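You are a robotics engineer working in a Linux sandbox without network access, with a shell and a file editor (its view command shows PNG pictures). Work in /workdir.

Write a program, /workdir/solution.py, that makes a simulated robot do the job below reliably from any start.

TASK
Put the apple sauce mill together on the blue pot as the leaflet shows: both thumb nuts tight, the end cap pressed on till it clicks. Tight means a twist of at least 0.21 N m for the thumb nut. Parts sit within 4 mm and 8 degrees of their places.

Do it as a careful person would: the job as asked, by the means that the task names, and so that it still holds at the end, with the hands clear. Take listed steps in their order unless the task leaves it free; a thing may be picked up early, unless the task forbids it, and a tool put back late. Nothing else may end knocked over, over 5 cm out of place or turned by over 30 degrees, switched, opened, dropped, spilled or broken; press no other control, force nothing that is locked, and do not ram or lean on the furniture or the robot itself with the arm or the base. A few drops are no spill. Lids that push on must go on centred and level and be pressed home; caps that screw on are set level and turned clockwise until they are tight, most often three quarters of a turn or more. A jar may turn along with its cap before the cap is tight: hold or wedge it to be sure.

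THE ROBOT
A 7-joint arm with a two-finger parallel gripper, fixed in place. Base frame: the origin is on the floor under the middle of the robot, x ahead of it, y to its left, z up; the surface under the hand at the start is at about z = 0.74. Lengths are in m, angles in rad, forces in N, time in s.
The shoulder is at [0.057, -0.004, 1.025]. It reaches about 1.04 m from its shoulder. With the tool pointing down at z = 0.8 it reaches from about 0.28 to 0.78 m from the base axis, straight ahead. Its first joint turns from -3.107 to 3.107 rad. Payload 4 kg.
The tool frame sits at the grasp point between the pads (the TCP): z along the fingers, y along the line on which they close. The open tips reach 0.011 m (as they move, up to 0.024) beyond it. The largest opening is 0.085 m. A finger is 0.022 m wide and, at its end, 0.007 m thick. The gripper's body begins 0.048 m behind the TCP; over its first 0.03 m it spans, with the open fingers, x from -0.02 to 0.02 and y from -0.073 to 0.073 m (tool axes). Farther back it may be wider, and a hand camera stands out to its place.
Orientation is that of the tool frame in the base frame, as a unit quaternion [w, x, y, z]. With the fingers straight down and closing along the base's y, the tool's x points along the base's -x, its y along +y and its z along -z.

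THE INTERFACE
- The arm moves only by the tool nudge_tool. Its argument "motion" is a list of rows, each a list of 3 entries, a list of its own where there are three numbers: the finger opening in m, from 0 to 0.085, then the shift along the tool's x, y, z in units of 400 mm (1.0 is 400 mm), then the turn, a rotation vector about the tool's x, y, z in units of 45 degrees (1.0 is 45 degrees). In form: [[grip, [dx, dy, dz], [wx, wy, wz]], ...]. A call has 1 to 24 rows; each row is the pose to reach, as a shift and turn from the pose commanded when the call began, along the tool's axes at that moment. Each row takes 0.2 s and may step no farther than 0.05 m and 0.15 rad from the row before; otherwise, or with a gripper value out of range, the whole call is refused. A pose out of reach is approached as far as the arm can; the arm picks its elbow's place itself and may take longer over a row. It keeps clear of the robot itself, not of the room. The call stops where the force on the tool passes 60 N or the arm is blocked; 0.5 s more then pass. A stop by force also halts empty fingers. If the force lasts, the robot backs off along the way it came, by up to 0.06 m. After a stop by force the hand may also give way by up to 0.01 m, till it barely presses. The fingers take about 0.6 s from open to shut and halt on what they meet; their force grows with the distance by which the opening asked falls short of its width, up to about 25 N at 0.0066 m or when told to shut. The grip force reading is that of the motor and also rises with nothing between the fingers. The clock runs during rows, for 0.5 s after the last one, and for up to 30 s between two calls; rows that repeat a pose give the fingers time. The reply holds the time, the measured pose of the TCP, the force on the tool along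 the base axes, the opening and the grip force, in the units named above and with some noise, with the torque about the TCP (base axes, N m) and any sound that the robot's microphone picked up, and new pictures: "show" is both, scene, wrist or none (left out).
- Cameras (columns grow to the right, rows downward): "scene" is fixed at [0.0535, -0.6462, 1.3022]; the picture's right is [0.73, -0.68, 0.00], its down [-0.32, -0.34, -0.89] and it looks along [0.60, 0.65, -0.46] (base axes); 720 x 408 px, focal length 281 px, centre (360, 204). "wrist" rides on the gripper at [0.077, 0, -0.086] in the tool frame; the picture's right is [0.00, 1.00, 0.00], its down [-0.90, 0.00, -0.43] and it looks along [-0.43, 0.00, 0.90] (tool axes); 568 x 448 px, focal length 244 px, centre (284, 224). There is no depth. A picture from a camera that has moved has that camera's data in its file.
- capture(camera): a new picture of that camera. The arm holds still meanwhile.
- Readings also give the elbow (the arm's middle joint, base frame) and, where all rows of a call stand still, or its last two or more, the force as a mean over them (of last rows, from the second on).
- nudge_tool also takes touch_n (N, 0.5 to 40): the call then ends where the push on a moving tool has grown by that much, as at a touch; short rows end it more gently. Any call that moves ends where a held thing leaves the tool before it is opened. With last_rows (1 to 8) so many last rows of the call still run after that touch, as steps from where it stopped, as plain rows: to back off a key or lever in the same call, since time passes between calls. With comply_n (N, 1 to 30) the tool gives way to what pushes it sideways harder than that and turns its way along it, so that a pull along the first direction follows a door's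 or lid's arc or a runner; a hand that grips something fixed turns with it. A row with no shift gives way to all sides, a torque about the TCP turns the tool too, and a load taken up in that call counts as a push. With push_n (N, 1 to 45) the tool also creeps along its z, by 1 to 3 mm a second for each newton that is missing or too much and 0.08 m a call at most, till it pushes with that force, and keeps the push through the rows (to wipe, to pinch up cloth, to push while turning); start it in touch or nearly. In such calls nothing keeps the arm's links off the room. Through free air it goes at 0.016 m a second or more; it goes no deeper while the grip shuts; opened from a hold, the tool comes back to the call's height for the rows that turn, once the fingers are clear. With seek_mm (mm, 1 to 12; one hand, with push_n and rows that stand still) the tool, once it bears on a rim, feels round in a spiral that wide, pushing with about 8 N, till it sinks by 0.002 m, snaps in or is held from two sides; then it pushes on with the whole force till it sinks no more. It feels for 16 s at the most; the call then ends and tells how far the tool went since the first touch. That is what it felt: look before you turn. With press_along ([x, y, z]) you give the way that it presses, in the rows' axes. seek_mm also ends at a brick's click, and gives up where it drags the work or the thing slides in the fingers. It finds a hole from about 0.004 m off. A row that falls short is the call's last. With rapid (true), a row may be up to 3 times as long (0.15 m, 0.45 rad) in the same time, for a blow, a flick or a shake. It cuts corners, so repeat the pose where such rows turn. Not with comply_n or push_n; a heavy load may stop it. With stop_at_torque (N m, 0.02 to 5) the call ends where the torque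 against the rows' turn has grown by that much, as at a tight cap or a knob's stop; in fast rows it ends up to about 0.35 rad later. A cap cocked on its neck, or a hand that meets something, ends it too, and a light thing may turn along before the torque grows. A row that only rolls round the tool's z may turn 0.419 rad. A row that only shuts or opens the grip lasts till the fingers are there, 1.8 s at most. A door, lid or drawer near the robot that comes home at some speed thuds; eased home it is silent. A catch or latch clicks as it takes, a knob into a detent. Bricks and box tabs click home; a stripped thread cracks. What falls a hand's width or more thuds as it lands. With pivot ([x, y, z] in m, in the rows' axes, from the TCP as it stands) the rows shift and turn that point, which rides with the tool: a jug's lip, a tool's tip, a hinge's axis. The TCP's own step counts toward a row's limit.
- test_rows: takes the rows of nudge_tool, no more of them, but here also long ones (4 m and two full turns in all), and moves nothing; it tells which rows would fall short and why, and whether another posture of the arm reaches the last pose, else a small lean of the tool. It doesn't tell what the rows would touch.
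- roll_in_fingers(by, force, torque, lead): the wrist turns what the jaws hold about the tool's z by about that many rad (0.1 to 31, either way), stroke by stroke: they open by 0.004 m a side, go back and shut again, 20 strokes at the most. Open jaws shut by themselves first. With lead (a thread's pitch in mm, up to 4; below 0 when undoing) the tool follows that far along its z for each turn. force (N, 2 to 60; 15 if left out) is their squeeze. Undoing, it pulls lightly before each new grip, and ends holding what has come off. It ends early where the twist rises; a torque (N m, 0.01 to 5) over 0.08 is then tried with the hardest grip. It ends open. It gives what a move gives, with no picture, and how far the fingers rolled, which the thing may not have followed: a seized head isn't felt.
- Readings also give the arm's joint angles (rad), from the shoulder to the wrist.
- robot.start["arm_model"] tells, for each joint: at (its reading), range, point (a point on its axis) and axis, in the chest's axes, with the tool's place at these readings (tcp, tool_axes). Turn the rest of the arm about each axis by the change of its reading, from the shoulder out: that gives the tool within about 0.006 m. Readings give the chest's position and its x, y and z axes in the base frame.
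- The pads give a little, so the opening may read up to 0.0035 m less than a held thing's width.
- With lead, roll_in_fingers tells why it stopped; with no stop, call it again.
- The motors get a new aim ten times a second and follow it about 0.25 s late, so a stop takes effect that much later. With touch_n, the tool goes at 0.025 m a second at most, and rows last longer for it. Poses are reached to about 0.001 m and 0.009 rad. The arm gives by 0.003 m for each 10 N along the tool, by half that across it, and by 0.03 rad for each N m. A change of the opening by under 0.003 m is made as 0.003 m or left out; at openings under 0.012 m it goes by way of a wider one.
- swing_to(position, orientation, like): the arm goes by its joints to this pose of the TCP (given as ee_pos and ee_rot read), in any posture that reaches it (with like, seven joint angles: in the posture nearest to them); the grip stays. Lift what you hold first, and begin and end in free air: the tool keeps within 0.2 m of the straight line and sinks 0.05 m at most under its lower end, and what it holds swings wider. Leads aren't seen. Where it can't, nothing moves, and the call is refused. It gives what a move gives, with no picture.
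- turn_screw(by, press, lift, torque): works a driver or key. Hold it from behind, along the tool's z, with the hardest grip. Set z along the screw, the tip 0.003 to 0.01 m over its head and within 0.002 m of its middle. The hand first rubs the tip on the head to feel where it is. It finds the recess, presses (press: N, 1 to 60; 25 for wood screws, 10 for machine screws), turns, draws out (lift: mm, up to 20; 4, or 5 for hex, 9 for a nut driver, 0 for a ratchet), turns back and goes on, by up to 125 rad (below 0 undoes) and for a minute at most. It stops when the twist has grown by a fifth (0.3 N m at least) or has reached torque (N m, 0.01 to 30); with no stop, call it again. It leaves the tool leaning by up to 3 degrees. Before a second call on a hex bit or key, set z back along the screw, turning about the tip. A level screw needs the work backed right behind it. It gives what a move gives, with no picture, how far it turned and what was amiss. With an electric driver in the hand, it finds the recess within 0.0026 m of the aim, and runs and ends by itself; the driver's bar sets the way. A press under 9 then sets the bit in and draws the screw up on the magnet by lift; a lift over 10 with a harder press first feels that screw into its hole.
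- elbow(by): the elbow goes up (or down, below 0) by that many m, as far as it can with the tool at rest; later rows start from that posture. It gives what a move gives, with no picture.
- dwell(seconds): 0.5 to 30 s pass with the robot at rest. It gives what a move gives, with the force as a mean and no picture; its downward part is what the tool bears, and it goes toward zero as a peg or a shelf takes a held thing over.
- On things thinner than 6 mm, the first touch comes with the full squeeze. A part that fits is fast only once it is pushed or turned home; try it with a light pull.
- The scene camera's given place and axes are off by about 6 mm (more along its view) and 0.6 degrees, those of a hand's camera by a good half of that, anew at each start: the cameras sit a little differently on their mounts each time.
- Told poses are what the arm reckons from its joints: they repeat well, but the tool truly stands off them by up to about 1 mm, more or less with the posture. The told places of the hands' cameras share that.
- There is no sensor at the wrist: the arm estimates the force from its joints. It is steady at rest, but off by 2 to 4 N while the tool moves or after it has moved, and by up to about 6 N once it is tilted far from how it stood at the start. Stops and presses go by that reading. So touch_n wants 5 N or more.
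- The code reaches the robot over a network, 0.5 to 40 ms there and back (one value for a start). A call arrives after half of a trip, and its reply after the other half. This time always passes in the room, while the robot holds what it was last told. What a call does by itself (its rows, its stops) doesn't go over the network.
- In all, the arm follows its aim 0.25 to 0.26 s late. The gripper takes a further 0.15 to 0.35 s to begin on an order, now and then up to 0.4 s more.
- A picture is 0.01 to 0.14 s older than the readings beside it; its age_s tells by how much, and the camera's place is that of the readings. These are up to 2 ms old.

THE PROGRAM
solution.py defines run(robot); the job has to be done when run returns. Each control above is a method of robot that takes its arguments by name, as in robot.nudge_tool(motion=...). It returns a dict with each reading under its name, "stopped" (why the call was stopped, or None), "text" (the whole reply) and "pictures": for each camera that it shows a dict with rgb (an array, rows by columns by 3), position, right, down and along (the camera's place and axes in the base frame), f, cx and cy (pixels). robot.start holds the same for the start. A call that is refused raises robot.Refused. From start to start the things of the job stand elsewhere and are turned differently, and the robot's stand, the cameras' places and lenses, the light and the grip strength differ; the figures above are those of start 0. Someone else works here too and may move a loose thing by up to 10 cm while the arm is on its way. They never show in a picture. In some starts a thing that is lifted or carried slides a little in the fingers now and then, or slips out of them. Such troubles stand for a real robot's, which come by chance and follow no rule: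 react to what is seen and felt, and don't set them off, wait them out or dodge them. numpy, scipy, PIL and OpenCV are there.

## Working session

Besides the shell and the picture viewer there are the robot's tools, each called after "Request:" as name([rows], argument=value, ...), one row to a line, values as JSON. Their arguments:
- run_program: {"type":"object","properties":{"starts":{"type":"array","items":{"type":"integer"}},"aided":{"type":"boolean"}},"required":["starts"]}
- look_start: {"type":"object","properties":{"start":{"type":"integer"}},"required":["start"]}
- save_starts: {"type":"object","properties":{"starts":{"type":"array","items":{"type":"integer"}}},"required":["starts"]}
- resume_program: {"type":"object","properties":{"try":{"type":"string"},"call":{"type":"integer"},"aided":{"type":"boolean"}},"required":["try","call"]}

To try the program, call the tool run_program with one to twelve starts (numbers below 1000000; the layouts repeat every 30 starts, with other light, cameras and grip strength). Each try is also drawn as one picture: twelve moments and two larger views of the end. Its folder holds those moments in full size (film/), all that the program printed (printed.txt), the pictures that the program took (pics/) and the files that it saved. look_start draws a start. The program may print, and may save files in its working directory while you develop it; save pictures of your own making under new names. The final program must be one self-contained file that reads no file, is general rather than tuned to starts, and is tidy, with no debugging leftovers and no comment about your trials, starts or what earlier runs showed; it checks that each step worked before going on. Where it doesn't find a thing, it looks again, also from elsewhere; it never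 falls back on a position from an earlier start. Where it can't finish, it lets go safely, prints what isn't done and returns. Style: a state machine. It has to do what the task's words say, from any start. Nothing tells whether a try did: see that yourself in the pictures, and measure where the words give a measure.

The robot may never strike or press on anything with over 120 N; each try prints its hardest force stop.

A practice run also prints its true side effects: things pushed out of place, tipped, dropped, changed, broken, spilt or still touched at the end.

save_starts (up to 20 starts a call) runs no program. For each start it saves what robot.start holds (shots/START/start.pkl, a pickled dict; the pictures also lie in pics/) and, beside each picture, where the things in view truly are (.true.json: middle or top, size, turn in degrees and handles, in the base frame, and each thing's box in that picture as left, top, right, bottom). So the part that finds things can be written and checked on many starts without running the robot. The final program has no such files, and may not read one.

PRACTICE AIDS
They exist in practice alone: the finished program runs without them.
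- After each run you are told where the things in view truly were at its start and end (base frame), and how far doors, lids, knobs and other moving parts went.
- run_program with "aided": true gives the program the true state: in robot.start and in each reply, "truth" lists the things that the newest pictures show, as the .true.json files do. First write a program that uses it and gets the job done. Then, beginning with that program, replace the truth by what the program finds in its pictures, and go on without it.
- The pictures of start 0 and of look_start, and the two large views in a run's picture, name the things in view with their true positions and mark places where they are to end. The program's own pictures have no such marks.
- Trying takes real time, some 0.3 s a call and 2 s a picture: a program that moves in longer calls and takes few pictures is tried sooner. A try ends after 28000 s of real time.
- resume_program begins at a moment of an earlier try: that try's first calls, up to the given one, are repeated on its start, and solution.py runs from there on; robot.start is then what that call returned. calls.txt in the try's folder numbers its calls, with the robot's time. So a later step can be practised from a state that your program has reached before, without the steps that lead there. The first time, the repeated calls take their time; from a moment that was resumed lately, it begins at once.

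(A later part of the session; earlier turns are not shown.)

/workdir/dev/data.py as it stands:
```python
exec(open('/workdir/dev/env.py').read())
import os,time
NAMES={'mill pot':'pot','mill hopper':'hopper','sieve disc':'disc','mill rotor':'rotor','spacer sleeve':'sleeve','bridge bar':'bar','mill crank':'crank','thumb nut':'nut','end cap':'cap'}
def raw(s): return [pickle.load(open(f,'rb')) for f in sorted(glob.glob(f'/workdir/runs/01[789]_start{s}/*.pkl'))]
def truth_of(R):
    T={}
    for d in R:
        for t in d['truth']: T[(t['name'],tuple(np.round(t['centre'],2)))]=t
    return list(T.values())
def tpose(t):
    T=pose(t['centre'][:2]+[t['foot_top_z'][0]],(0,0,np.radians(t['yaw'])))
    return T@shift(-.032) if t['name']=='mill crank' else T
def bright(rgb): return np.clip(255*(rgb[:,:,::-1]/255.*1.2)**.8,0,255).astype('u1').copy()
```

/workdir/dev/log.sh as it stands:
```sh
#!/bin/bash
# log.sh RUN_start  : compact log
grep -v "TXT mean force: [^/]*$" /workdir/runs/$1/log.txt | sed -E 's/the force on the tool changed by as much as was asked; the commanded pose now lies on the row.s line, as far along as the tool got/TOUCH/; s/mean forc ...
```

```bash
cd /workdir && dev/log.sh 021_start0 170 | grep -v "search\|conf" | head -150
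```

```text
[0 #1] SURVEY 
[50 #31] mount [1.4 -2. 3.7 -5.6 2.3 0.9] 0.76
[50 #31] found {'pot': [744, 126, 740], 'hopper': [754, 446, 740], 'bar': [461, 49, 740], 'sleeve': [642, 282, 740], 'cap': [707, -209, 740], 'first nut': [438, 259, 740]
[50 #31] MOVE park bar pitch -8 cost 3.4 from [460.9 48.5 740. ] to [437.9 -500. 740. ]
[50 #31] APPROACH bar
[90 #39] TXT stopped in row 6: the held thing left the tool; the commanded pose is now the measured one | z806.7 F [-1.2 -2.2 -3.4] w0.0
[90 #39] >>> grasp: stopped in row 6: the held thing left the tool; the commanded pose is now the measured one
[90 #39] RECOVER 
[93 #41] SURVEY 
[115 #59] found {'pot': [744, 126, 740], 'hopper': [753, 446, 740], 'sleeve': [642, 282, 740], 'cap': [707, -209, 740], 'first nut': [438, 259, 740], 'second nut': [568, 
[115 #59] MOVE park rotor pitch 0 cost 0.8 from [557. -51. 740.3] to [437.7 -100. 740. ]
[115 #59] APPROACH rotor
[132 #68] held v 21 [-0.3 0. 0.4 -0.1 -0.4 0.3] share 0.67 w9.9
[136 #70] SET_DOWN 
[136 #71] held v 22 [0. 0. -0.1 0. -0.6 0.3] share 0.68 w9.9
[138 #72] TXT stopped in row 11: TOUCH | z808.8 F [-2.2 -1.7 1. ] w9.9
[138 #72] lowered [-0.6 -0.1 -0.1] stop
[141 #75] MOVE park bar pitch -8 cost 3.3 from [465. 37.1 740. ] to [437.7 -500. 740. ]
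[141 #75] APPROACH bar
[154 #85] held v 26 [-0.3 -0. 1.1 -0.1 -0.3 -0.3] share 0.88 w23.9
[160 #88] SET_DOWN 
[160 #89] held v 27 [-0.3 -0. 1. -0.1 -0.2 -0.3] share 0.89 w23.9
[163 #90] TXT stopped in row 11: TOUCH | z767.2 F [0.4 -1.4 2.1] w23.9
[163 #90] lowered [-0.2 -0.1 -0.4] stop
[166 #93] MOVE drag pot pitch 0 cost 4.0 from [744.1 126.5 740. ] to [629.4 46.2 740. ]
[166 #93] APPROACH pot
[178 #100] DRAG 
[188 #104] short by [0.3 1.5 -5. ]
[189 #106] MOVE fit hopper pitch 0 cost 0.3 from [753.2 445.5 740. ] to [628.8 44.5 799. ]
[189 #106] APPROACH hopper
[196 #111] >>> approach: the hopper is not where it was
[196 #111] RECOVER 
[199 #113] SURVEY 
[222 #131] found {'pot': [628, 44, 740], 'sleeve': [642, 282, 740], 'cap': [707, -209, 740], 'first nut': [438, 259, 740], 'second nut': [568, 442, 740], 'crank': [799, -
[222 #131] MOVE fit hopper pitch 0 cost 0.4 from [676.7 428.5 740. ] to [628.5 44.3 799. ]
[222 #131] APPROACH hopper
[242 #140] held v 42 [1.5 0.7 0.9 -1.4 -0.8 -1.6] share 0.59 w4.2
[248 #144] held v 43 [1.1 0.8 0.5 -1.4 -0.7 -1.3] share 0.65 w4.2
[248 #144] mill v 43 [0.3 0.3 0. ] share 0.58
[249 #146] held v 44 [1. 0.9 0.5 -1.4 -0.6 -1.3] share 0.63 w4.2
[249 #146] mill v 44 [-0.2 0.2 -0. ] share 0.54
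[253 #148] TXT stopped in row 10: TOUCH | z862.4 F [-1.9 -4. -1.9] w4.2
[253 #148] lowered [1. 1.3 -0.3] stop
[256 #151] fit hopper v 45 [0.8 0. 0. 0. 0. -0.3] share 0.62
[256 #151] >>> the hopper is in place
[256 #151] MOVE fit disc pitch 0 cost 0.2 from [522.7 -246.5 740. ] to [628.6 44.8 802. ]
[256 #151] APPROACH disc
[268 #160] held v 48 [0.5 -0.1 1.2 -0.2 0.3 -0.1] share 0.69 w20.1
[274 #164] held v 49 [0.7 0.1 6.2 -0.1 0.3 -0. ] share 0.73 w20.1
[274 #164] mill v 49 [-0.2 -0.3 0. ] share 0.52
[276 #166] held v 50 [0.7 0. 6.2 -0.1 0.3 -0.1] share 0.71 w20.1
[276 #166] mill v 50 [-0.1 -0. 0. ] share 0.53
[279 #168] TXT stopped in row 7: TOUCH | z832.0 F [-1.4 -1. 1.8] w20.1
[279 #168] lowered [-0.4 -0.4 -4.9] stop
[282 #171] fit disc v 51 [-0.4 -0.3 0. 0. 0. 0. ] share 0.71
[282 #171] >>> the disc is in place
[282 #171] MOVE fit rotor pitch 0 cost 0.2 from [437.3 -100.2 740.6] to [627.8 44.3 807. ]
[282 #171] APPROACH rotor
[295 #181] held v 54 [-0. -0.1 -0.2 -0.2 -0.2 0.2] share 0.68 w9.9
[300 #185] held v 55 [0.3 0. -0.6 -0.2 -0.3 -0. ] share 0.68 w9.9
[300 #185] mill v 55 [-0.4 0.1 0. ] share 0.63
[302 #187] held v 56 [0.3 -0. -0.6 -0.1 -0.3 0.1] share 0.68 w9.9
[302 #187] mill v 56 [-0. -0.2 -0. ] share 0.65
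[305 #189] TXT stopped in row 8: TOUCH | z875.3 F [0.3 -1.4 0.3] w9.9
[305 #189] lowered [0.2 0. -0.1] stop
[308 #192] fit rotor v 57 [0. -0.2 0. 0. 0. 0. ] share 0.67
[308 #192] >>> the rotor is in place
[308 #192] MOVE fit sleeve pitch 0 cost 0.0 from [642. 281.9 740. ] to [627.5 44. 834. ]
[308 #192] APPROACH sleeve
[323 #202] held v 60 [-0. 0. 0.8 -0.2 -0.2 0. ] share 0.68 w22.0
[329 #206] held v 61 [0.1 0. 0.5 -0.1 -0.1 0. ] share 0.56 w21.7
[329 #206] mill v 61 [-0.1 -0.1 -0. ] share 0.64
[330 #208] held v 62 [0.2 0. 0.4 -0.1 -0.2 -0. ] share 0.57 w21.7
[330 #208] mill v 62 [0.1 0.2 0. ] share 0.62
[336 #210] TXT stopped in row 21: TOUCH | z868.2 F [-2.2 -2.3 2.2] w21.3
[336 #210] lowered [-0.5 -0.3 0. ] stop
[339 #213] fit sleeve v 63 [-0.5 -0.3 0. 0. 0. -0. ] share 0.52
[339 #213] >>> the sleeve is in place
[339 #213] MOVE fit bar pitch 0 cost 0.2 from [437.4 -499.9 740. ] to [627.6 44.3 865. ]
[339 #213] APPROACH bar
[354 #223] held v 66 [-0.1 -0. 0.3 -0. 0.3 0.3] share 0.87 w23.9
[360 #227] held v 67 [-0.1 0. 0.3 0. 0.2 0.2] share 0.77 w23.9
[360 #227] mill v 67 [-0.1 0.1 0. ] share 0.72
[362 #229] held v 68 [-0.1 0. 0.4 -0. 0.2 0.2] share 0.79 w23.9
[362 #229] mill v 68 [0.3 -0.3 0. ] share 0.71
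[366 #231] TXT stopped in row 12: TOUCH | z890.2 F [-2.6 -0.7 2.5] w23.9
[366 #231] lowered [0.6 -0.2 -0.6] stop
[370 #234] fit bar v 69 [0.1 0. 0. 0. 0. -0. ] share 0.80
[370 #234] >>> the bar is in place
[370 #234] MOVE fit first nut pitch -8 cost 0.2 from [437.7 259.1 740. ] to [524. 39.5 881. ]
[370 #234] APPROACH first nut
[382 #243] held v 72 [-0.1 -0. 1.5 0. 0.7 -0. ] share 0.69 w27.4
[387 #247] held v 73 [-0.1 -0. 1.4 0. 0.4 -0. ] share 0.68 w27.4
[387 #247] mill v 73 [0.9 0. -0. ] share 0.68
[388 #249] held v 74 [-0. -0. 1.3 0. 0.5 -0. ] share 0.64 w27.4
[388 #249] mill v 74 [0. 0. -0.] share 0.63
[391 #251] TXT stopped in row 5: TOUCH | z909.1 F [0.4 -0.6 1.1] w27.4
[391 #251] lowered [-0.8 -0.3 -1.1] stop
[394 #254] fit nut v 75 [0.2 -0.1 0. 0. 0. 0. ] share 0.62
[394 #254] >>> the first nut is in place
[394 #254] MOVE fit second nut pitch 8 cost 0.2 from [568.3 441.7 740. ] to [732.7 49.2 881. ]
[394 #254] APPROACH second nut
[406 #263] held v 78 [-0.1 -0. 0.5 -0. 0.8 0. ] share 0.70 w27.4
[412 #267] held v 79 [0. -0. 0.4 0. 1.4 0. ] share 0.66 w27.4
[412 #267] mill v 79 [-0.8 -0.1 0. ] share 0.59
[413 #269] held v 80 [-0. -0. 0.5 0. 1.4 0. ] share 0.68 w27.4
[413 #269] mill v 80 [-0. -0. 0.] share 0.59
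[416 #271] TXT stopped in row 5: TOUCH | z909.5 F [-1.3 -1.8 1.5] w27.4
[416 #271] lowered [1.1 0.1 -0. ] stop
[419 #274] fit nut v 81 [0.8 -0.1 0. 0. 0. 0. ] share 0.61
[419 #274] >>> the second nut is in place
[419 #274] MOVE fit crank pitch 8 cost 0.4 from [799.5 -6.8 740. ] to [627.7 43.8 879. ]
[419 #274] APPROACH crank
[430 #283] held v 84 [0.6 -0.2 -1.1 -0. -0.8 0.2] share 0.68 w22.0
[437 #287] held v 85 [-0.6 0.3 0.6 -0.3 -1.6 0.5] share 0.64 w22.0
[437 #287] mill v 85 [-0.6 -0.1 -0. ] share 0.65
[439 #289] held v 86 [-0.1 0.4 -0.1 -0.2 -1.3 0.7] share 0.70 w22.0
[439 #289] mill v 86 [0.3 0.3 -0. ] share 0.66
[443 #291] TXT stopped in row 8: TOUCH | z906.6 F [-1.5 -2. 3.3] w22.0
[443 #291] lowered [0.1 0.1 0.9] stop
[446 #294] fit crank v 87 [-0.9 0.2 0. 0. 0. 0.2] share 0.66
[446 #294] >>> the crank is in place
[446 #294] MOVE fit cap pitch 8 cost 0.3 from [707.3 -209.2 740. ] to [627.4 44. 892. ]
[446 #294] APPROACH cap
[459 #303] held v 90 [0.3 0.1 0.1 0.1 0.4 0. ] share 0.83 w20.1
[460 #304] TXT heard: thud / stopped in row 6: the held thing left the tool; the commanded pose is now the measured one | z920.6 F [0.1 -2.1 -0.8] w0.0
[460 #304] >>> carry: stopped in row 6: the held thing left the tool; the commanded pose is now the measured one
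[460 #304] RECOVER 
[463 #306] SURVEY 
[488 #324] mill v 96 [0.1 -0.1 -0. ] share 0.60
[488 #324] found {'pot': [628, 44, 740], 'cap': [702, -193, 740]} cpu 3
[488 #324] MOVE fit cap pitch 0 cost 0.3 from [702.1 -192.7 740. ] to [627.5 43.9 892. ]
[488 #324] APPROACH cap
[497 #327] >>> approach: the cap is not where it was
[497 #327] RECOVER 
[500 #329] SURVEY 
[525 #347] mill v 103 [0. -0.1 0. ] share 0.60
[525 #347] found {'pot': [628, 44, 740], 'cap': [702, -193, 740]} cpu 3
[525 #347] MOVE fit cap pitch 0 cost 0.3 from [702.1 -193.1 740. ] to [627.5 43.8 892. ]
[525 #347] APPROACH cap
[534 #350] >>> approach: the cap is not where it was
[534 #350] RECOVER 
[537 #352] SURVEY 
[562 #370] mill v 110 [-0.1 0. 0. ] share 0.60
[562 #370] found {'pot': [628, 44, 740], 'cap': [702, -193, 740]} cpu 2
[562 #370] MOVE fit cap pitch 0 cost 0.3 from [702. -193.2 740. ] to [627.3 43.9 892. ]
[562 #370] APPROACH cap
[571 #373] >>> approach: the cap is not where it was
[571 #373] RECOVER 
[574 #375] SURVEY 
```

```bash
cd /workdir && grep -h -B3 -A1 "left the tool" runs/02*/log.txt | sed -E 's/ +/ /g' | cut -c1-230; ls runs/021_start0 | head -20; head -c 1500 runs/021_start0/calls.txt
```

```text
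[ 84 #36] conf bar v 12 [ 0.5 -0.2 0. 0. 0. -0. ] sure 0.71
[ 87 #37] TXT mean force: [-0.64, -3.12, -0.06] | z766.1 F [-0.6 -3.1 -0.1] w39.5
[ 88 #38] TXT mean force: [-1.34, -3.02, 0.31] | z766.2 F [-1.8 -3. 0.7] w23.9
[ 90 #39] TXT mean force: [-1.35, -2.06, -2.84] / stopped in row 6: the held thing left the tool; the commanded pose is now the measured one | z806.7 F [-1.2 -2.2 -3.4] w0.0
[ 90 #39] >>> grasp: stopped in row 6: the held thing left the tool; the commanded pose is now the measured one
[ 90 #39] RECOVER 
--
[ 457 #301] TXT mean force: [0.51, -1.23, -0.12] | z767.1 F [ 0.6 -1.3 -0.1] w20.1
[ 459 #302] TXT mean force: [-0.44, -1.75, -3.47] | z806.6 F [-0.4 -1.7 -3.8] w20.1
[ 459 #303] held v 90 [0.3 0.1 0.1 0.1 0.4 0. ] share 0.83 w20.1
[ 460 #304] TXT heard: thud / stopped in row 6: the held thing left the tool; the commanded pose is now the measured one | z920.6 F [ 0.1 -2.1 -0.8] w0.0
[ 460 #304] >>> carry: stopped in row 6: the held thing left the tool; the commanded pose is now the measured one
[ 460 #304] RECOVER 
--
[ 175 #101] TXT mean force: [0.54, -0.55, 3.1] | z774.1 F [ 0.3 -0.6 3.1] w21.6
[ 176 #102] TXT mean force: [-0.02, 1.1, 0.37] | z814.0 F [0.2 1.4 0.2] w21.6
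[ 176 #103] held v 31 [-0.9 0. 1.1 0.1 -1.2 0. ] share 0.66 w21.6
[ 178 #104] TXT stopped in row 5: the held thing left the tool; the commanded pose is now the measured one | z905.3 F [ 1.3 -0.4 1. ] w0.0
[ 178 #104] >>> carry: stopped in row 5: the held thing left the tool; the commanded pose is now the measured one
[ 178 #104] RECOVER 
--
[ 146 #73] TXT mean force: [2.46, -0.03, 1.86] | z769.1 F [ 2.3 -0.1 2. ] w20.9
[ 147 #74] TXT mean force: [1.41, 0.54, -0.8] | z809.1 F [ 1.2 0.4 -0.9] w20.9
[ 147 #75] held v 24 [-0.4 -0.3 0.8 0.2 0.2 -0. ] share 0.64 w20.9
[ 149 #76] TXT heard: thud / stopped in row 6: the held thing left the tool; the commanded pose is now the measured one | z947.9 F [ 0.5 -0.8 -0.7] w0.0
[ 149 #76] >>> carry: stopped in row 6: the held thing left the tool; the commanded pose is now the measured one
[ 149 #76] RECOVER 
--
[ 193 #105] TXT mean force: [0.34, -1.13, 1.48] | z768.7 F [ 0.3 -1.3 1.3] w20.9
[ 194 #106] TXT mean force: [1.35, -1.81, -1.05] | z809.0 F [ 1. -1.5 -1.1] w20.9
[ 194 #107] held v 33 [ 0.1 -0.3 0.6 0.1 0.2 0. ] share 0.65 w20.9
[ 196 #108] TXT heard: thud / stopped in row 6: the held thing left the tool; the commanded pose is now the measured one | z933.0 F [ 0.5 -1.2 0.1] w0.0
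[ 196 #108] >>> carry: stopped in row 6: the held thing left the tool; the commanded pose is now the measured one
[ 196 #108] RECOVER 
calls.txt
film
film.png
log.txt
pics
printed.txt
solution.py
v001.pkl
v002.pkl
v003.pkl
v004.pkl
v005.pkl
v006.pkl
v007.pkl
v008.pkl
v009.pkl
v010.pkl
v011.pkl
v012.pkl
v013.pkl
1 8.3 s swing_to
2 9.4 s nudge_tool
3 9.5 s capture
4 12.7 s swing_to
5 13.8 s nudge_tool
6 13.8 s capture
7 15.4 s swing_to
8 16.5 s nudge_tool
9 16.5 s capture
10 18.5 s swing_to
11 19.6 s nudge_tool
12 19.6 s capture
13 21.4 s swing_to
14 22.6 s nudge_tool
15 22.6 s capture
16 27.8 s swing_to
17 29.0 s nudge_tool
18 29.0 s capture
19 32.5 s swing_to
20 33.6 s nudge_tool
21 33.7 s capture
22 38.0 s swing_to
23 39.2 s nudge_tool
24 39.2 s capture
25 43.7 s swing_to
26 44.9 s nudge_tool
27 44.9 s capture
28 49.2 s swing_to
29 50.4 s nudge_tool
30 50.4 s capture
31 80.7 s swing_to
32 81.8 s nudge_tool
33 81.8 s capture
34 83.7 s nudge_tool
35 83.7 s capture
36 86.7 s nudge_tool
37 88.1 s nudge_tool
38 89.6 s nudge_tool
39 91.0 s nudge_tool
40 92.7 s nudge_tool
41 94.4 s swing_to
42 96.0 s nudge_tool
43 96.0 s capture
44 99.2 s swing_to
45 100.4 s nudge_tool
46 100.4 s capture
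47 101.9 s swing_to
48 103.1 s nudge_tool
49 103.1 s capture
50 104.9 s swing_to
51 106.0 s nudge_tool
52 106.1 s capture
53 107.9 s swing_to
54 109.0 s nudge_tool
55 109.0 s capture
56 114.2 s swing_to
57 115.4 s nudge_tool
58 115.4 s capture
59 123.0 s swing_to
60 124.7 s nudge_tool
61 124.7 s capture
62 126.2 s nudge_tool
63 126.2 s capture
64 129.2 s nudge_tool
65 130.8 s nudge_tool
66 132.5 s nudge_tool
67 132.5 s capture
68 134.3 s swing_to
69 135.5 s nudge_tool
70 135.5 s capture
71 138.2 s nudge_tool
72 139.6 s nudge_tool
73 141.3 s nudge_tool
74 141.3 s capture
75 143.1 s nudge_tool
76 144.8 s sw
```

```bash
cd /workdir && export OMP_NUM_THREADS=1 && python dev/v.py 021_start0 '[97,104]' 2.0 1 '(140,150,430,400)' && cp pics/a.png pics/b.png; dev/log.sh 021_start6 200 | grep -v "search" | sed -n 1,45p
```

```text
[0 #1] SURVEY 
[50 #31] mount [-1.4 1.3 2.4 -4.1 -0.9 -1.2] 0.69
[50 #31] conf pot v 10 [-4.1 -0.1 0. 0. 0. 0.2] sure 0.69
[50 #31] found {'pot': [755, 152, 740], 'hopper': [772, 469, 740], 'bar': [536, 202, 740], 'sleeve': [647, 201, 740], 'cap': [750, -238, 740], 'first nut': [637, 407, 740], 'second nut': [583, 491, 74
[50 #31] MOVE park rotor pitch 0 cost 1.2 from [615.1 106.3 739.3] to [516.2 -400. 740. ]
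[50 #31] APPROACH rotor
[81 #34] conf rotor v 11 [-0.1 -0.2 -0.2 -0.1 -0.4 0.1] sure 0.42
[82 #36] conf rotor v 12 [0. -0.1 -0.3 0.1 -0. -0. ] sure 0.48
[89 #40] held v 13 [-1.3 -0.5 0.2 -0.3 0. 0.1] share 0.60 w10.0
[94 #43] SET_DOWN 
[94 #44] held v 14 [-1.1 -0.4 -0.2 0.2 -0.2 0.1] share 0.59 w10.0
[97 #45] TXT stopped in row 12: TOUCH | z807.7 F [-1.6 -0.2 0.9] w10.0
[97 #45] lowered [-0.3 -0.4 -1. ] stop
[100 #48] conf rotor v 15 [-0.6 0. -0.7 -0.2 0.1 0.2] sure 0.48
[100 #48] MOVE drag pot pitch 0 cost 3.2 from [755. 152.4 740. ] to [713. 78.5 740. ]
[100 #48] APPROACH pot
[107 #52] conf pot v 16 [0.1 0.1 0. 0. 0. 0.1] sure 0.57
[108 #54] conf pot v 17 [0. -0.1 0. 0. 0. 0. ] sure 0.51
[112 #56] DRAG 
[116 #57] short by [1.3 -3.2 4.3]
[120 #59] short by [-0.5 4. -4. ]
[121 #61] conf pot v 18 [2.8 -1.2 0. 0. 0. -1.9] sure 0.54
[121 #61] MOVE fit hopper pitch 0 cost 0.3 from [772.3 469.4 740. ] to [714.6 80.5 799. ]
[121 #61] APPROACH hopper
[131 #65] conf hopper v 19 [-0.2 -0.5 0. 0. 0. -0.5] sure 0.41
[132 #67] conf hopper v 20 [-0.1 -0.1 0. 0. 0. -0.1] sure 0.41
[139 #71] held v 21 [0.9 -1.2 0.5 1.5 -0.9 0.3] share 0.49 w3.5
[146 #75] held v 22 [0.6 -1.2 0.6 1.6 -0.6 0.1] share 0.55 w3.5
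[146 #75] mill v 22 [-0.3 0. 0. ] share 0.58
[149 #77] held v 23 [0.9 -1.2 0.1 1.7 -0.9 0.2] share 0.54 w3.5
[149 #77] mill v 23 [0.2 -0.1 0. ] share 0.59
[152 #79] lowered [0.2 0.6 -7.2] free
[156 #82] fit hopper v 24 [0.5 1.4 0. 0. 0. 0.6] share 0.12
[156 #82] >>> release: the hopper is not in its seat
[156 #82] RECOVER 
[158 #84] SURVEY 
[182 #102] conf pot v 30 [0.1 0.4 0. 0. 0. 0. ] sure 0.02
[182 #102] conf hopper v 30 [0.5 2.3 0. 0. 0. 0.2] sure 0.16
[182 #102] conf bar v 30 [-0.9 -0. 0. 0. 0. -0. ] sure 0.79
[182 #102] conf sleeve v 30 [-0. 0.5 0. 0. 0. 0. ] sure 0.40
[182 #102] conf cap v 30 [-0.2 -0.1 0. 0. 0. 0. ] sure 0.57
[182 #102] conf nut v 30 [0.2 0.1 0. 0. 0. 0. ] sure 0.65
[182 #102] conf nut v 30 [0.2 -0.8 0. 0. 0. 0. ] sure 0.64
[182 #102] conf crank v 30 [0.1 -0. 0. 0. 0. 0.2] sure 0.55
[182 #102] conf disc v 30 [-0.3 0. 0. 0. 0. 0. ] sure 0.73
```

View /workdir/pics/b.png

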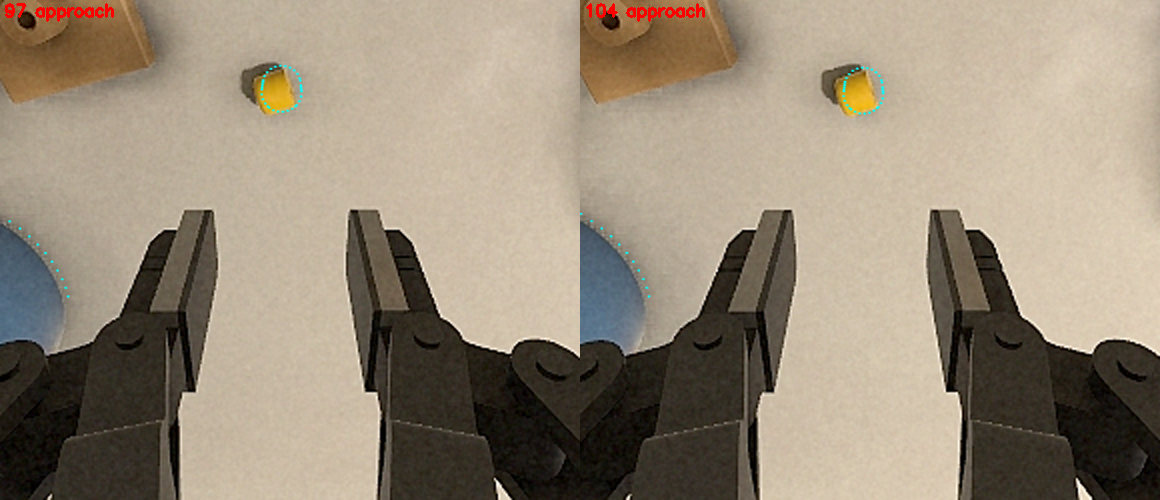

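```bash
cd /workdir && export OMP_NUM_THREADS=1 && python dev/v.py 021_start6 '[18,22,23,24,28,29]' 1.0 1; dev/log.sh 021_start6 200 | sed -n 56,80p
```

```text
[182 #102] conf disc v 30 [-0.3 0. 0. 0. 0. 0. ] sure 0.73
[182 #102] conf rotor v 30 [0.7 0.1 -0.3 0. -0.2 -0.3] sure 0.54
[182 #102] search pot 0.12 [994.7 157.3 740. ]
[182 #102] search hopper 0.19 [720.8 82.9 740. ]
[213 #126] conf bar v 38 [0.1 0. 0. 0. 0. 0. ] sure 0.81
[213 #126] conf sleeve v 38 [-0.1 -0.1 0. 0. 0. 0. ] sure 0.59
[213 #126] conf cap v 38 [0.1 -0. 0. 0. 0. 0. ] sure 0.66
[213 #126] conf nut v 38 [0.1 0.2 0. 0. 0. 0. ] sure 0.72
[213 #126] conf nut v 38 [-0.2 1.3 0. 0. 0. 0. ] sure 0.68
[213 #126] conf crank v 38 [0. -0. 0. 0. 0. 0.2] sure 0.55
[213 #126] conf disc v 38 [0. -0.1 0. 0. 0. 0. ] sure 0.76
[213 #126] conf rotor v 38 [-0.1 0.2 0.1 -0.1 0.1 0.2] sure 0.57
[213 #126] search pot 0.13 [968.3 -464.7 740. ]
[213 #126] search hopper 0.22 [725.3 -620. 740. ]
[213 #126] found {'bar': [535, 202, 740], 'sleeve': [647, 201, 740], 'cap': [750, -238, 740], 'first nut': [637, 408, 740], 'second nut': [583, 492, 740], 'crank': [516, -261, 740], 'disc': [605, -118
[213 #126] SURVEY 
[243 #144] conf bar v 44 [-0.2 -0.1 0. 0. 0. -0. ] sure 0.79
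[243 #144] conf sleeve v 44 [-0. -0.1 0. 0. 0. 0. ] sure 0.39
[243 #144] conf cap v 44 [0.1 -0.1 0. 0. 0. 0. ] sure 0.60
[243 #144] conf nut v 44 [-0.4 -0.7 0. 0. 0. 0. ] sure 0.67
[243 #144] conf nut v 44 [-0.2 -1. 0. 0. 0. 0. ] sure 0.65
[243 #144] conf crank v 44 [0.1 -0.1 0. 0. 0. -0. ] sure 0.55
[243 #144] conf disc v 44 [0. -0.1 0. 0. 0. 0. ] sure 0.75
[243 #144] conf rotor v 44 [0.2 -0.1 -0. -0.2 -0.1 0.1] sure 0.54
[243 #144] search pot 0.15 [994.4 155.4 740. ]
```

View /workdir/pics/a.png

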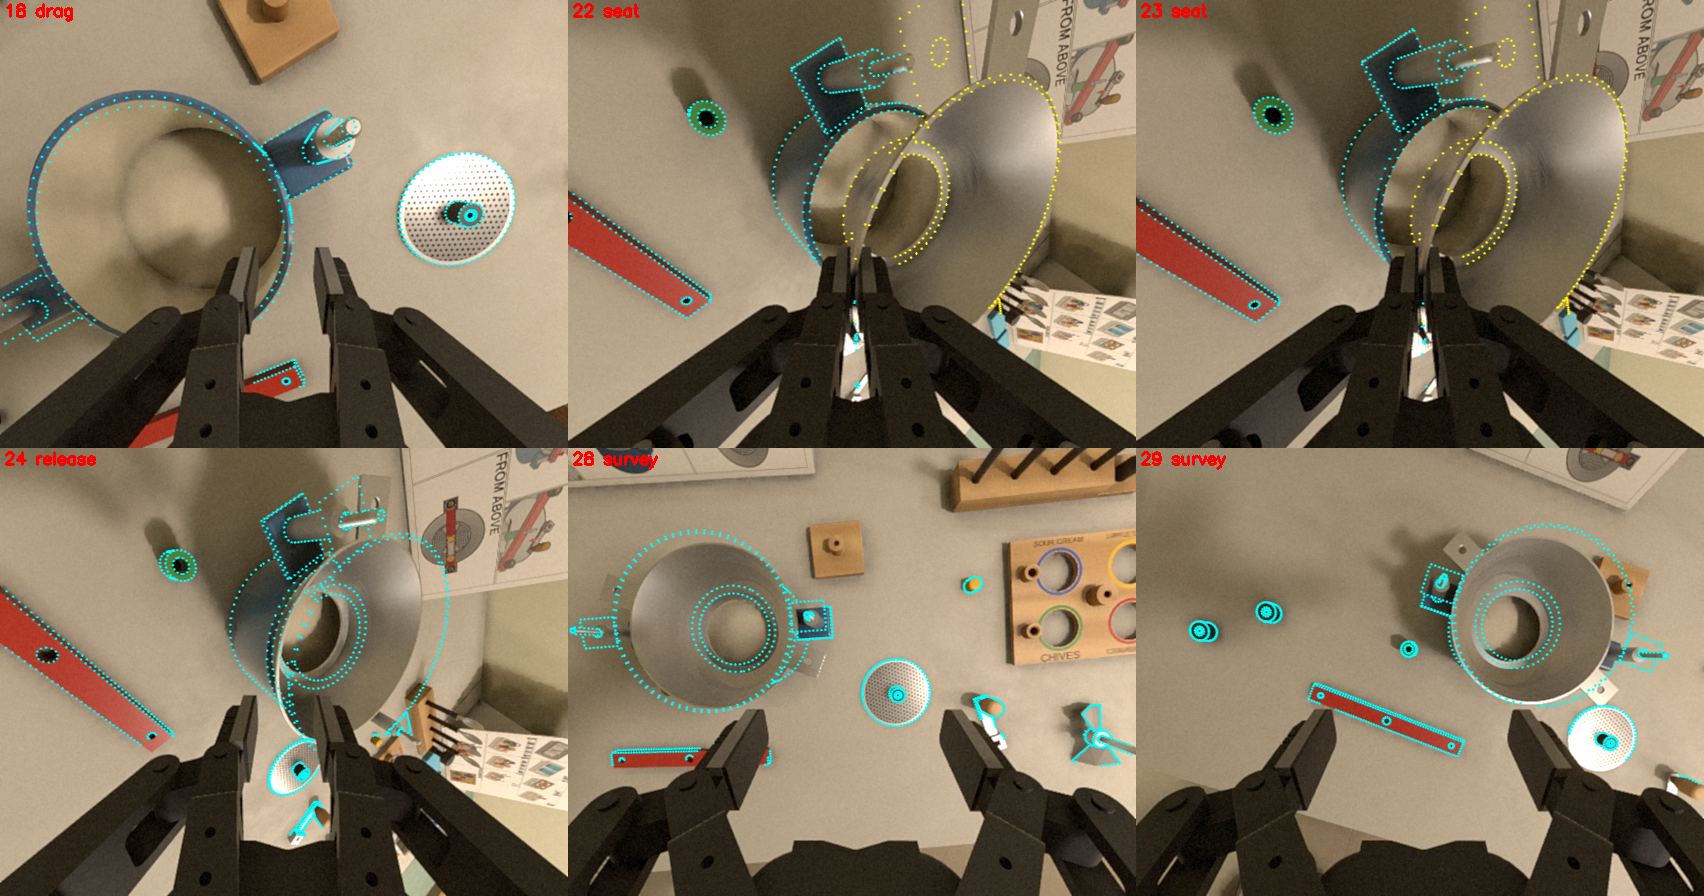

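```bash
cd /workdir && export OMP_NUM_THREADS=1 && python dev/v.py 021_start6 '[5,6,19,20,21,1]' 1.0 1; dev/log.sh 021_start6 200 | sed -n 1,14p
```

```text
[0 #1] SURVEY 
[29 #19] search pot 0.54 [759.1 152.6 740. ]
[50 #31] search bar 0.66 [538.1 202.2 740. ]
[50 #31] mount [-1.4 1.3 2.4 -4.1 -0.9 -1.2] 0.69
[50 #31] conf pot v 10 [-4.1 -0.1 0. 0. 0. 0.2] sure 0.69
[50 #31] search hopper 0.48 [772.3 469.4 740. ]
[50 #31] search bar 0.81 [535.6 202.3 740. ]
[50 #31] search sleeve 0.71 [647.1 201.1 740. ]
[50 #31] search cap 0.62 [750.1 -238. 740. ]
[50 #31] search nut 0.68 [636.9 407.3 740. ]
[50 #31] search nut 0.65 [583. 491.1 740. ]
[50 #31] search crank 0.55 [516.2 -261.5 740. ]
[50 #31] search disc 0.76 [604.8 -118.2 740. ]
[50 #31] search rotor 0.51 [615.1 106.3 739.3]
```

View /workdir/pics/a.png

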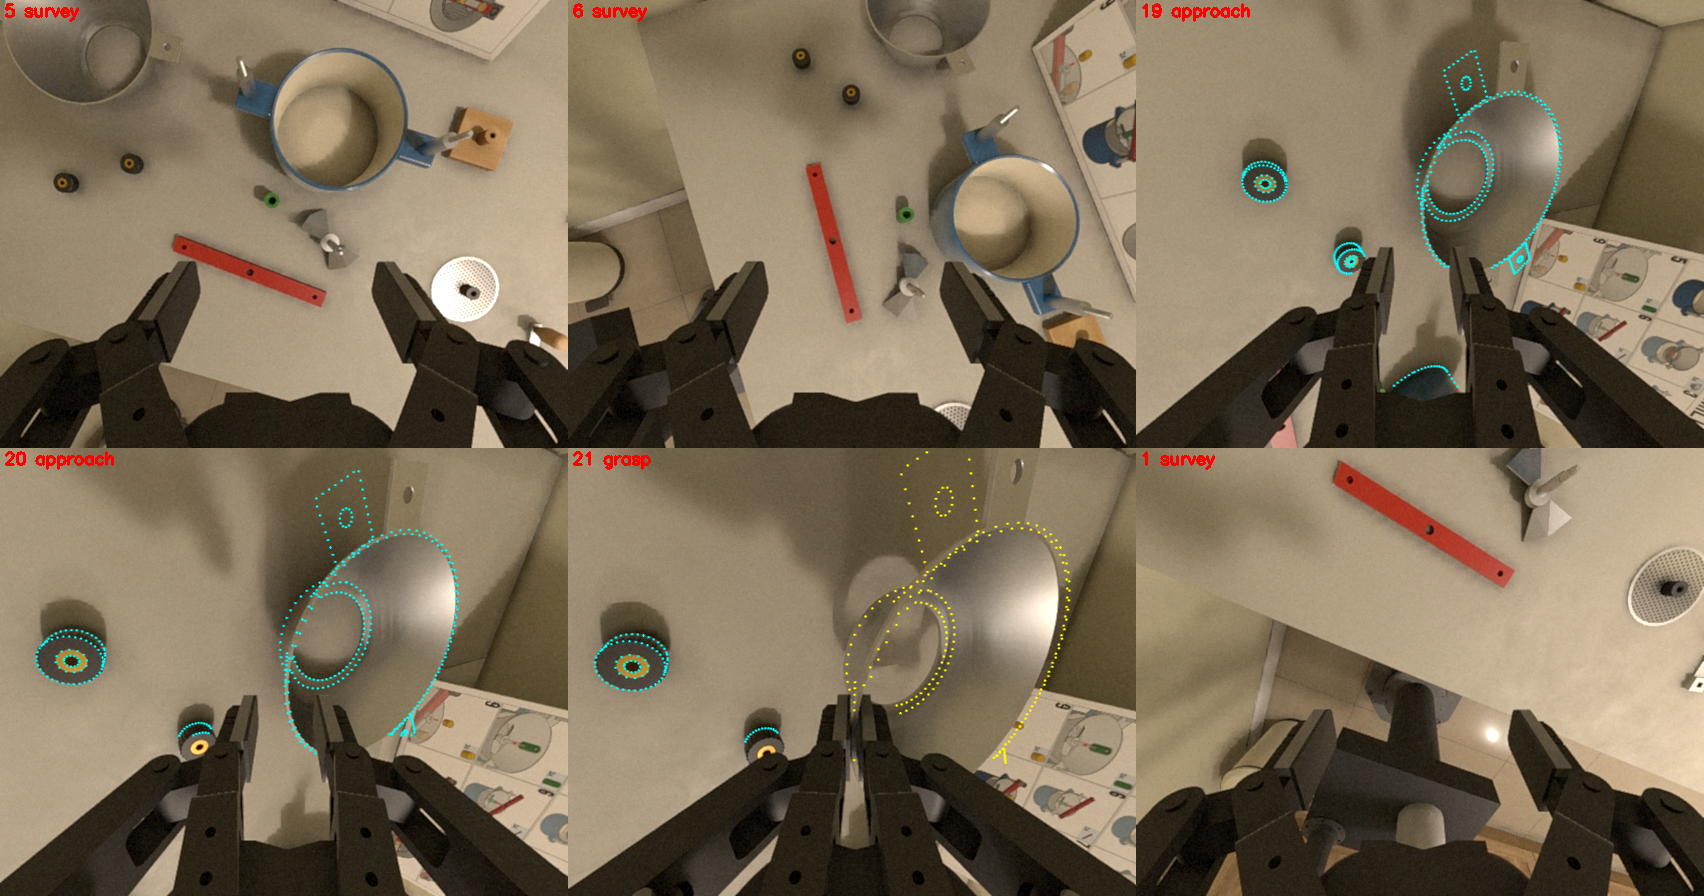

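```bash
cd /workdir && export OMP_NUM_THREADS=1 && dev/log.sh 021_start2 220 | grep -v search | sed -n 3,50p; echo; dev/log.sh 021_start9 260 | grep  "MOVE\|>>>\|TXT\|found" | head -50; dev/log.sh 021_start8 220 | grep "MOVE\|>>>\|search" | tail -22 | head -12
```

```text
[50 #31] conf pot v 10 [-0.9 0.3 0. 0. 0. -0. ] sure 0.75
[50 #31] found {'pot': [689, 100, 740], 'hopper': [649, 425, 740], 'bar': [382, 110, 740], 'sleeve': [511, 454, 740], 'cap': [456, -158, 740], 'first nut': [448, 162, 740], 'second nut': [454, 462, 740], 'crank': [638, -
[50 #31] MOVE drag pot pitch 0 cost 1.2 from [688.9 100.3 740. ] to [655.8 77.8 740. ]
[50 #31] APPROACH pot
[76 #34] conf pot v 11 [0.2 0. 0. 0. 0. -0.2] sure 0.56
[77 #36] conf pot v 12 [-0. -0.2 0. 0. 0. 0.2] sure 0.53
[81 #38] DRAG 
[84 #39] short by [-2.4 -1.4 0.9]
[87 #41] short by [2. 2. -1.]
[87 #42] conf pot v 13 [0.6 -1.5 0. 0. 0. -3.1] sure 0.55
[87 #42] MOVE fit hopper pitch 0 cost 0.7 from [648.9 425.3 740. ] to [658.7 77.7 799. ]
[87 #42] APPROACH hopper
[96 #46] conf hopper v 14 [0.2 -0.4 0. 0. 0. 0. ] sure 0.49
[98 #48] conf hopper v 15 [-0.1 0.1 0. 0. 0. 0.1] sure 0.48
[104 #52] held v 16 [-1.2 0.8 10.8 -1.4 0. 0.1] share 0.66 w2.6
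[112 #56] held v 17 [-1.3 0.7 11. -1.1 -1.8 0.9] share 0.36 w2.9
[112 #56] mill v 17 [0.3 0.7 0. ] share 0.64
[113 #58] held v 18 [-1.1 0.9 15. -0.6 -0.1 0. ] share 0.63 w2.6
[113 #58] mill v 18 [0.1 0.2 0. ] share 0.65
[117 #60] TXT stopped in row 9: TOUCH | z875.7 F [0.2 2.2 -2.9] w2.6
[117 #60] lowered [0.2 1. 0.3] stop
[120 #63] fit hopper v 19 [-0.4 0.4 0. 0. 0. -0.2] share 0.60
[120 #63] >>> the hopper is in place
[120 #63] MOVE park rotor pitch 24 cost 1.5 from [640. -107. 740.9] to [522.3 280. 740. ]
[120 #63] APPROACH rotor
[125 #65] short by [1. 1.6 0.7]
[125 #66] conf rotor v 20 [0.2 0.4 0. 0.3 -0.1 0.4] sure 0.52
[126 #68] conf rotor v 21 [0. -0.3 0. -0.1 -0. -0. ] sure 0.57
[133 #72] held v 22 [-0.3 -0.2 0. -0.1 0.4 -0.2] share 0.63 w9.9
[141 #75] SET_DOWN 
[141 #76] held v 23 [-0.3 -0.3 -1.5 0.2 -1.4 -0. ] share 0.15 w9.9
[141 #76] >>> set_down: the rotor does not sit in the fingers as it should
[141 #76] RECOVER 
[149 #79] SET_DOWN 
[149 #80] held v 24 [-0.1 0.2 -1.1 0.3 1.5 0.1] share 0.16 w9.6
[149 #80] >>> set_down: the rotor does not sit in the fingers as it should
[149 #80] RECOVER 
[152 #83] SET_DOWN 
[152 #84] held v 25 [-0.2 0.2 -2.1 -0.1 1.2 -0. ] share 0.15 w9.6
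[152 #84] >>> set_down: the rotor does not sit in the fingers as it should
[152 #84] RECOVER 
[155 #87] SET_DOWN 
[155 #88] held v 26 [-0.3 0.5 -1.9 -0.5 1.5 0.1] share 0.14 w9.6
[155 #88] >>> set_down: the rotor does not sit in the fingers as it should
[155 #88] RECOVER 
[158 #91] SET_DOWN 
[158 #92] held v 27 [-0.1 0.2 -2. -0.2 1.8 0. ] share 0.15 w9.9
[158 #92] >>> set_down: the rotor does not sit in the fingers as it should

[90 #46] found {'pot': [643, -207, 740], 'hopper': [662, 124, 740], 'bar': [422, -300, 740], 'sleeve': [498, -95, 740], 'cap': [610, -561, 740], 'first nut': [735, -38, 740], 'second nut': [326, -1, 740], 'crank': [558, -445, 740], 'disc': [409, -563, 740], 'r
[90 #46] MOVE fit hopper pitch 0 cost 0.4 from [662.5 124.4 740. ] to [643.3 -206.8 799. ]
[132 #63] TXT stopped in row 10: TOUCH | z861.9 F [-0.4 0.2 -2.9] w3.2
[136 #66] >>> the hopper is in place
[136 #66] MOVE fit disc pitch 0 cost 0.1 from [408.8 -562.6 740. ] to [642.9 -207.2 802. ]
[149 #76] TXT heard: thud / stopped in row 6: the held thing left the tool; the commanded pose is now the measured one | z947.9 F [0.5 -0.8 -0.7] w0.0
[149 #76] >>> carry: stopped in row 6: the held thing left the tool; the commanded pose is now the measured one
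[178 #97] found {'pot': [644, -206, 740], 'bar': [422, -300, 740], 'sleeve': [498, -95, 740], 'cap': [610, -561, 740], 'first nut': [735, -38, 740], 'second nut': [326, -1, 740], 'crank': [558, -445, 740], 'rotor': [703, -476, 766, 104], 'disc': [409, -562, 74
[178 #97] MOVE fit disc pitch 0 cost 0.1 from [409. -561.9 740. ] to [643.8 -206.3 802. ]
[196 #108] TXT heard: thud / stopped in row 6: the held thing left the tool; the commanded pose is now the measured one | z933.0 F [0.5 -1.2 0.1] w0.0
[196 #108] >>> carry: stopped in row 6: the held thing left the tool; the commanded pose is now the measured one
[225 #129] found {'pot': [644, -206, 740], 'bar': [422, -300, 740], 'sleeve': [498, -95, 740], 'cap': [610, -561, 740], 'first nut': [735, -38, 740], 'second nut': [326, -1, 740], 'crank': [559, -445, 740], 'rotor': [703, -476, 766, 104], 'disc': [409, -561, 7
[225 #129] MOVE fit disc pitch 0 cost 0.1 from [408.5 -560.8 740. ] to [643.9 -206.4 802. ]
[252 #147] TXT stopped in row 6: TOUCH | z831.6 F [0.1 0.1 -1.1] w20.9
[255 #150] >>> the disc is in place
[255 #150] MOVE park rotor pitch -105 cost 13.1 from [703.1 -476.1 766.3] to [571.6 48.6 767.6]
[287 #165] TXT stopped in row 11: TOUCH | z772.0 F [0.5 -2.8 0.4] w10.1
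[290 #168] MOVE park rotor pitch -75 cost 10.9 from [571.5 49.5 768.4] to [571.9 44.9 767.5]
[310 #181] TXT stopped in row 12: TOUCH | z768.7 F [0.7 -0.7 -1.5] w10.1
[313 #184] MOVE park rotor pitch -105 cost 12.0 from [572.1 44.9 768.4] to [571.8 43.1 769.3]
[332 #197] TXT stopped in row 11: TOUCH | z772.0 F [1.6 -2.6 -2.2] w10.1
[335 #200] MOVE park rotor pitch -75 cost 10.9 from [571.6 43.4 768.4] to [572.1 41.4 767.9]
[355 #214] TXT stopped in row 11: TOUCH | z769.4 F [-0.2 -1.8 0.1] w10.1
[368 #220] TXT stops so far: 1 / stopped: the arm was blocked (hand on something outside); the commanded pose is now the measured one | z1189.5 F [0.5 -2. -1. ] w86.4
[368 #220] >>> survey: the arm was blocked (hand on something outside); the commanded pose is now the measured one
[369 #221] TXT stops so far: 1 | z1188.6 F [1.6 -2.5 -0.2] w86.0
[371 #222] TXT stops so far: 1 | z1205.7 F [2.1 0. -1.7] w85.1
[371 #222] >>> survey: no free way
[372 #223] TXT stops so far: 1 | z1205.4 F [1.9 -0.2 -1.8] w85.1
[374 #224] TXT stops so far: 1 | z1223.9 F [1.9 2.3 0.1] w85.1
[374 #224] >>> survey: no free way
[375 #225] TXT stops so far: 1 | z1223.7 F [2. 2.2 0.2] w85.1
[376 #226] TXT stops so far: 1 | z1242.6 F [1.7 -0.1 0. ] w85.1
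[380 #227] TXT stops so far: 1 | z999.5 F [0.4 -1.5 2.8] w85.1
[381 #228] TXT stops so far: 1 | z1000.4 F [1.2 0.8 0.7] w85.1
[384 #230] TXT stops so far: 1 | z999.8 F [1. -2.4 -1.1] w85.1
[385 #231] TXT stops so far: 1 | z999.9 F [0.3 -1. -0.8] w85.1
[387 #233] TXT stops so far: 1 | z1000.3 F [0.7 0.2 -1.2] w85.1
[388 #234] TXT stops so far: 1 | z1000.1 F [0.3 0.7 -1.5] w85.1
[390 #236] TXT stops so far: 1 | z999.7 F [0.1 -3.1 -1.3] w85.1
[391 #237] TXT stops so far: 1 | z999.7 F [0.3 -2.6 -1. ] w85.1
[393 #239] TXT stops so far: 1 | z1000.2 F [2.4 0.8 -2.1] w85.1
[394 #240] TXT stops so far: 1 | z999.4 F [1.4 0.8 0.8] w85.1
[399 #242] TXT stops so far: 1 | z1000.0 F [1.5 0.7 -0.2] w85.1
[400 #243] TXT stops so far: 1 | z999.9 F [1.4 -0.1 0.2] w85.1
[400 #244] found {'pot': [644, -206, 740], 'bar': [421, -300, 740], 'sleeve': [498, -95, 740], 'cap': [610, -561, 740], 'first nut': [735, -38, 740], 'second nut': [326, 0, 740], 'crank': [558, -445, 740], 'rotor': [574, 41, 767, 106]} cpu 2
[400 #244] MOVE park rotor pitch -75 cost 11.0 from [573.9 41.1 767. ] to [571.8 41. 767.7]
[404 #245] TXT stops so far: 1 | z959.4 F [1.6 -0.3 0.3] w85.1
[407 #246] TXT stops so far: 1 | z889.6 F [1.1 -0.2 -0.5] w85.1
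[408 #247] TXT stops so far: 1 | z888.3 F [0.5 -1. -0.7] w26.5
[108 #52] >>> the hopper is in place
[108 #52] MOVE fit disc pitch -8 cost 0.3 from [367.8 62.3 740. ] to [635.7 106.7 802. ]
[136 #72] >>> the disc is in place
[136 #72] MOVE fit rotor pitch -8 cost 0.3 from [392.8 -148.5 739.8] to [636. 107.5 807. ]
[163 #93] >>> the rotor is in place
[163 #93] MOVE fit sleeve pitch 0 cost 0.1 from [409.6 330.2 740. ] to [636.9 108.1 834. ]
[178 #104] >>> carry: stopped in row 5: the held thing left the tool; the commanded pose is now the measured one
[203 #124] search sleeve 0.16 [307.2 214.3 740. ]
[234 #148] search sleeve 0.15 [306.3 214.4 740. ]
[259 #166] search sleeve 0.16 [316. 225.4 740. ]
[289 #190] search sleeve 0.17 [307. 214.5 740. ]
[314 #208] search sleeve 0.15 [315.9 225.9 740. ]
```

```bash
cd /workdir && export OMP_NUM_THREADS=1 && python dev/v.py 021_start2 '[21,22,23]' 1.0 1; sed -n '212,222p' runs/021_start9/calls.txt; grep -n "#21[4-9]\|#220" runs/021_start9/log.txt | cut -c1-250; cat runs/021_start9/printed.txt | tail -30 | cut -c1-200
```

```text
212 352.7 s capture
213 355.4 s nudge_tool
214 356.7 s nudge_tool
215 358.5 s nudge_tool
216 358.5 s capture
217 362.1 s nudge_tool
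218 366.5 s swing_to
219 368.3 s swing_to
220 369.2 s nudge_tool
221 370.9 s nudge_tool
222 371.9 s nudge_tool
215:[ 355 #214]   TXT stopped in row 11: the force on the tool changed by as much as was asked; the commanded pose now lies on the row's line, as far along as the tool got | z769.4 F [-0.2 -1.8  0.1] w10.1
216:[ 355 #214]   lowered [ 0.7 -0.2  0.3] stop
217:[ 357 #215]   TXT mean force: [-0.18, -1.75, 0.22] | z769.4 F [ 0.1 -1.6  0.2] w25.9
218:[ 358 #216]   TXT mean force: [0.95, -0.89, -2.22] | z815.6 F [ 1.6 -0.6 -2.2] w25.9
219:[ 358 #217]   conf rotor v 65 [-0.1  0.1  1.2 -0.2 -1.1  0.2] sure 0.32
220:[ 358 #217] SURVEY 
221:[ 368 #220]   TXT stops so far: 1 / stopped: the arm was blocked (hand on something outside); the commanded pose is now the measured one | z1189.5 F [ 0.5 -2.  -1. ] w86.4
222:[ 368 #220] >>> survey: the arm was blocked (hand on something outside); the commanded pose is now the measured one
223:[ 368 #220] RECOVER 
carry: stopped in row 6: the held thing left the tool; the commanded pose is now the measured one
carry: stopped in row 6: the held thing left the tool; the commanded pose is now the measured one
survey: the arm was blocked (hand on something outside); the commanded pose is now the measured one
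survey: no free way
survey: no free way
survey: the arm was blocked (hand on something outside); the commanded pose is now the measured one
survey: no free way
survey: no free way
not done: fit the rotor, fit the sleeve, fit the bar, fit the first nut, fit the second nut, fit the crank, fi
```

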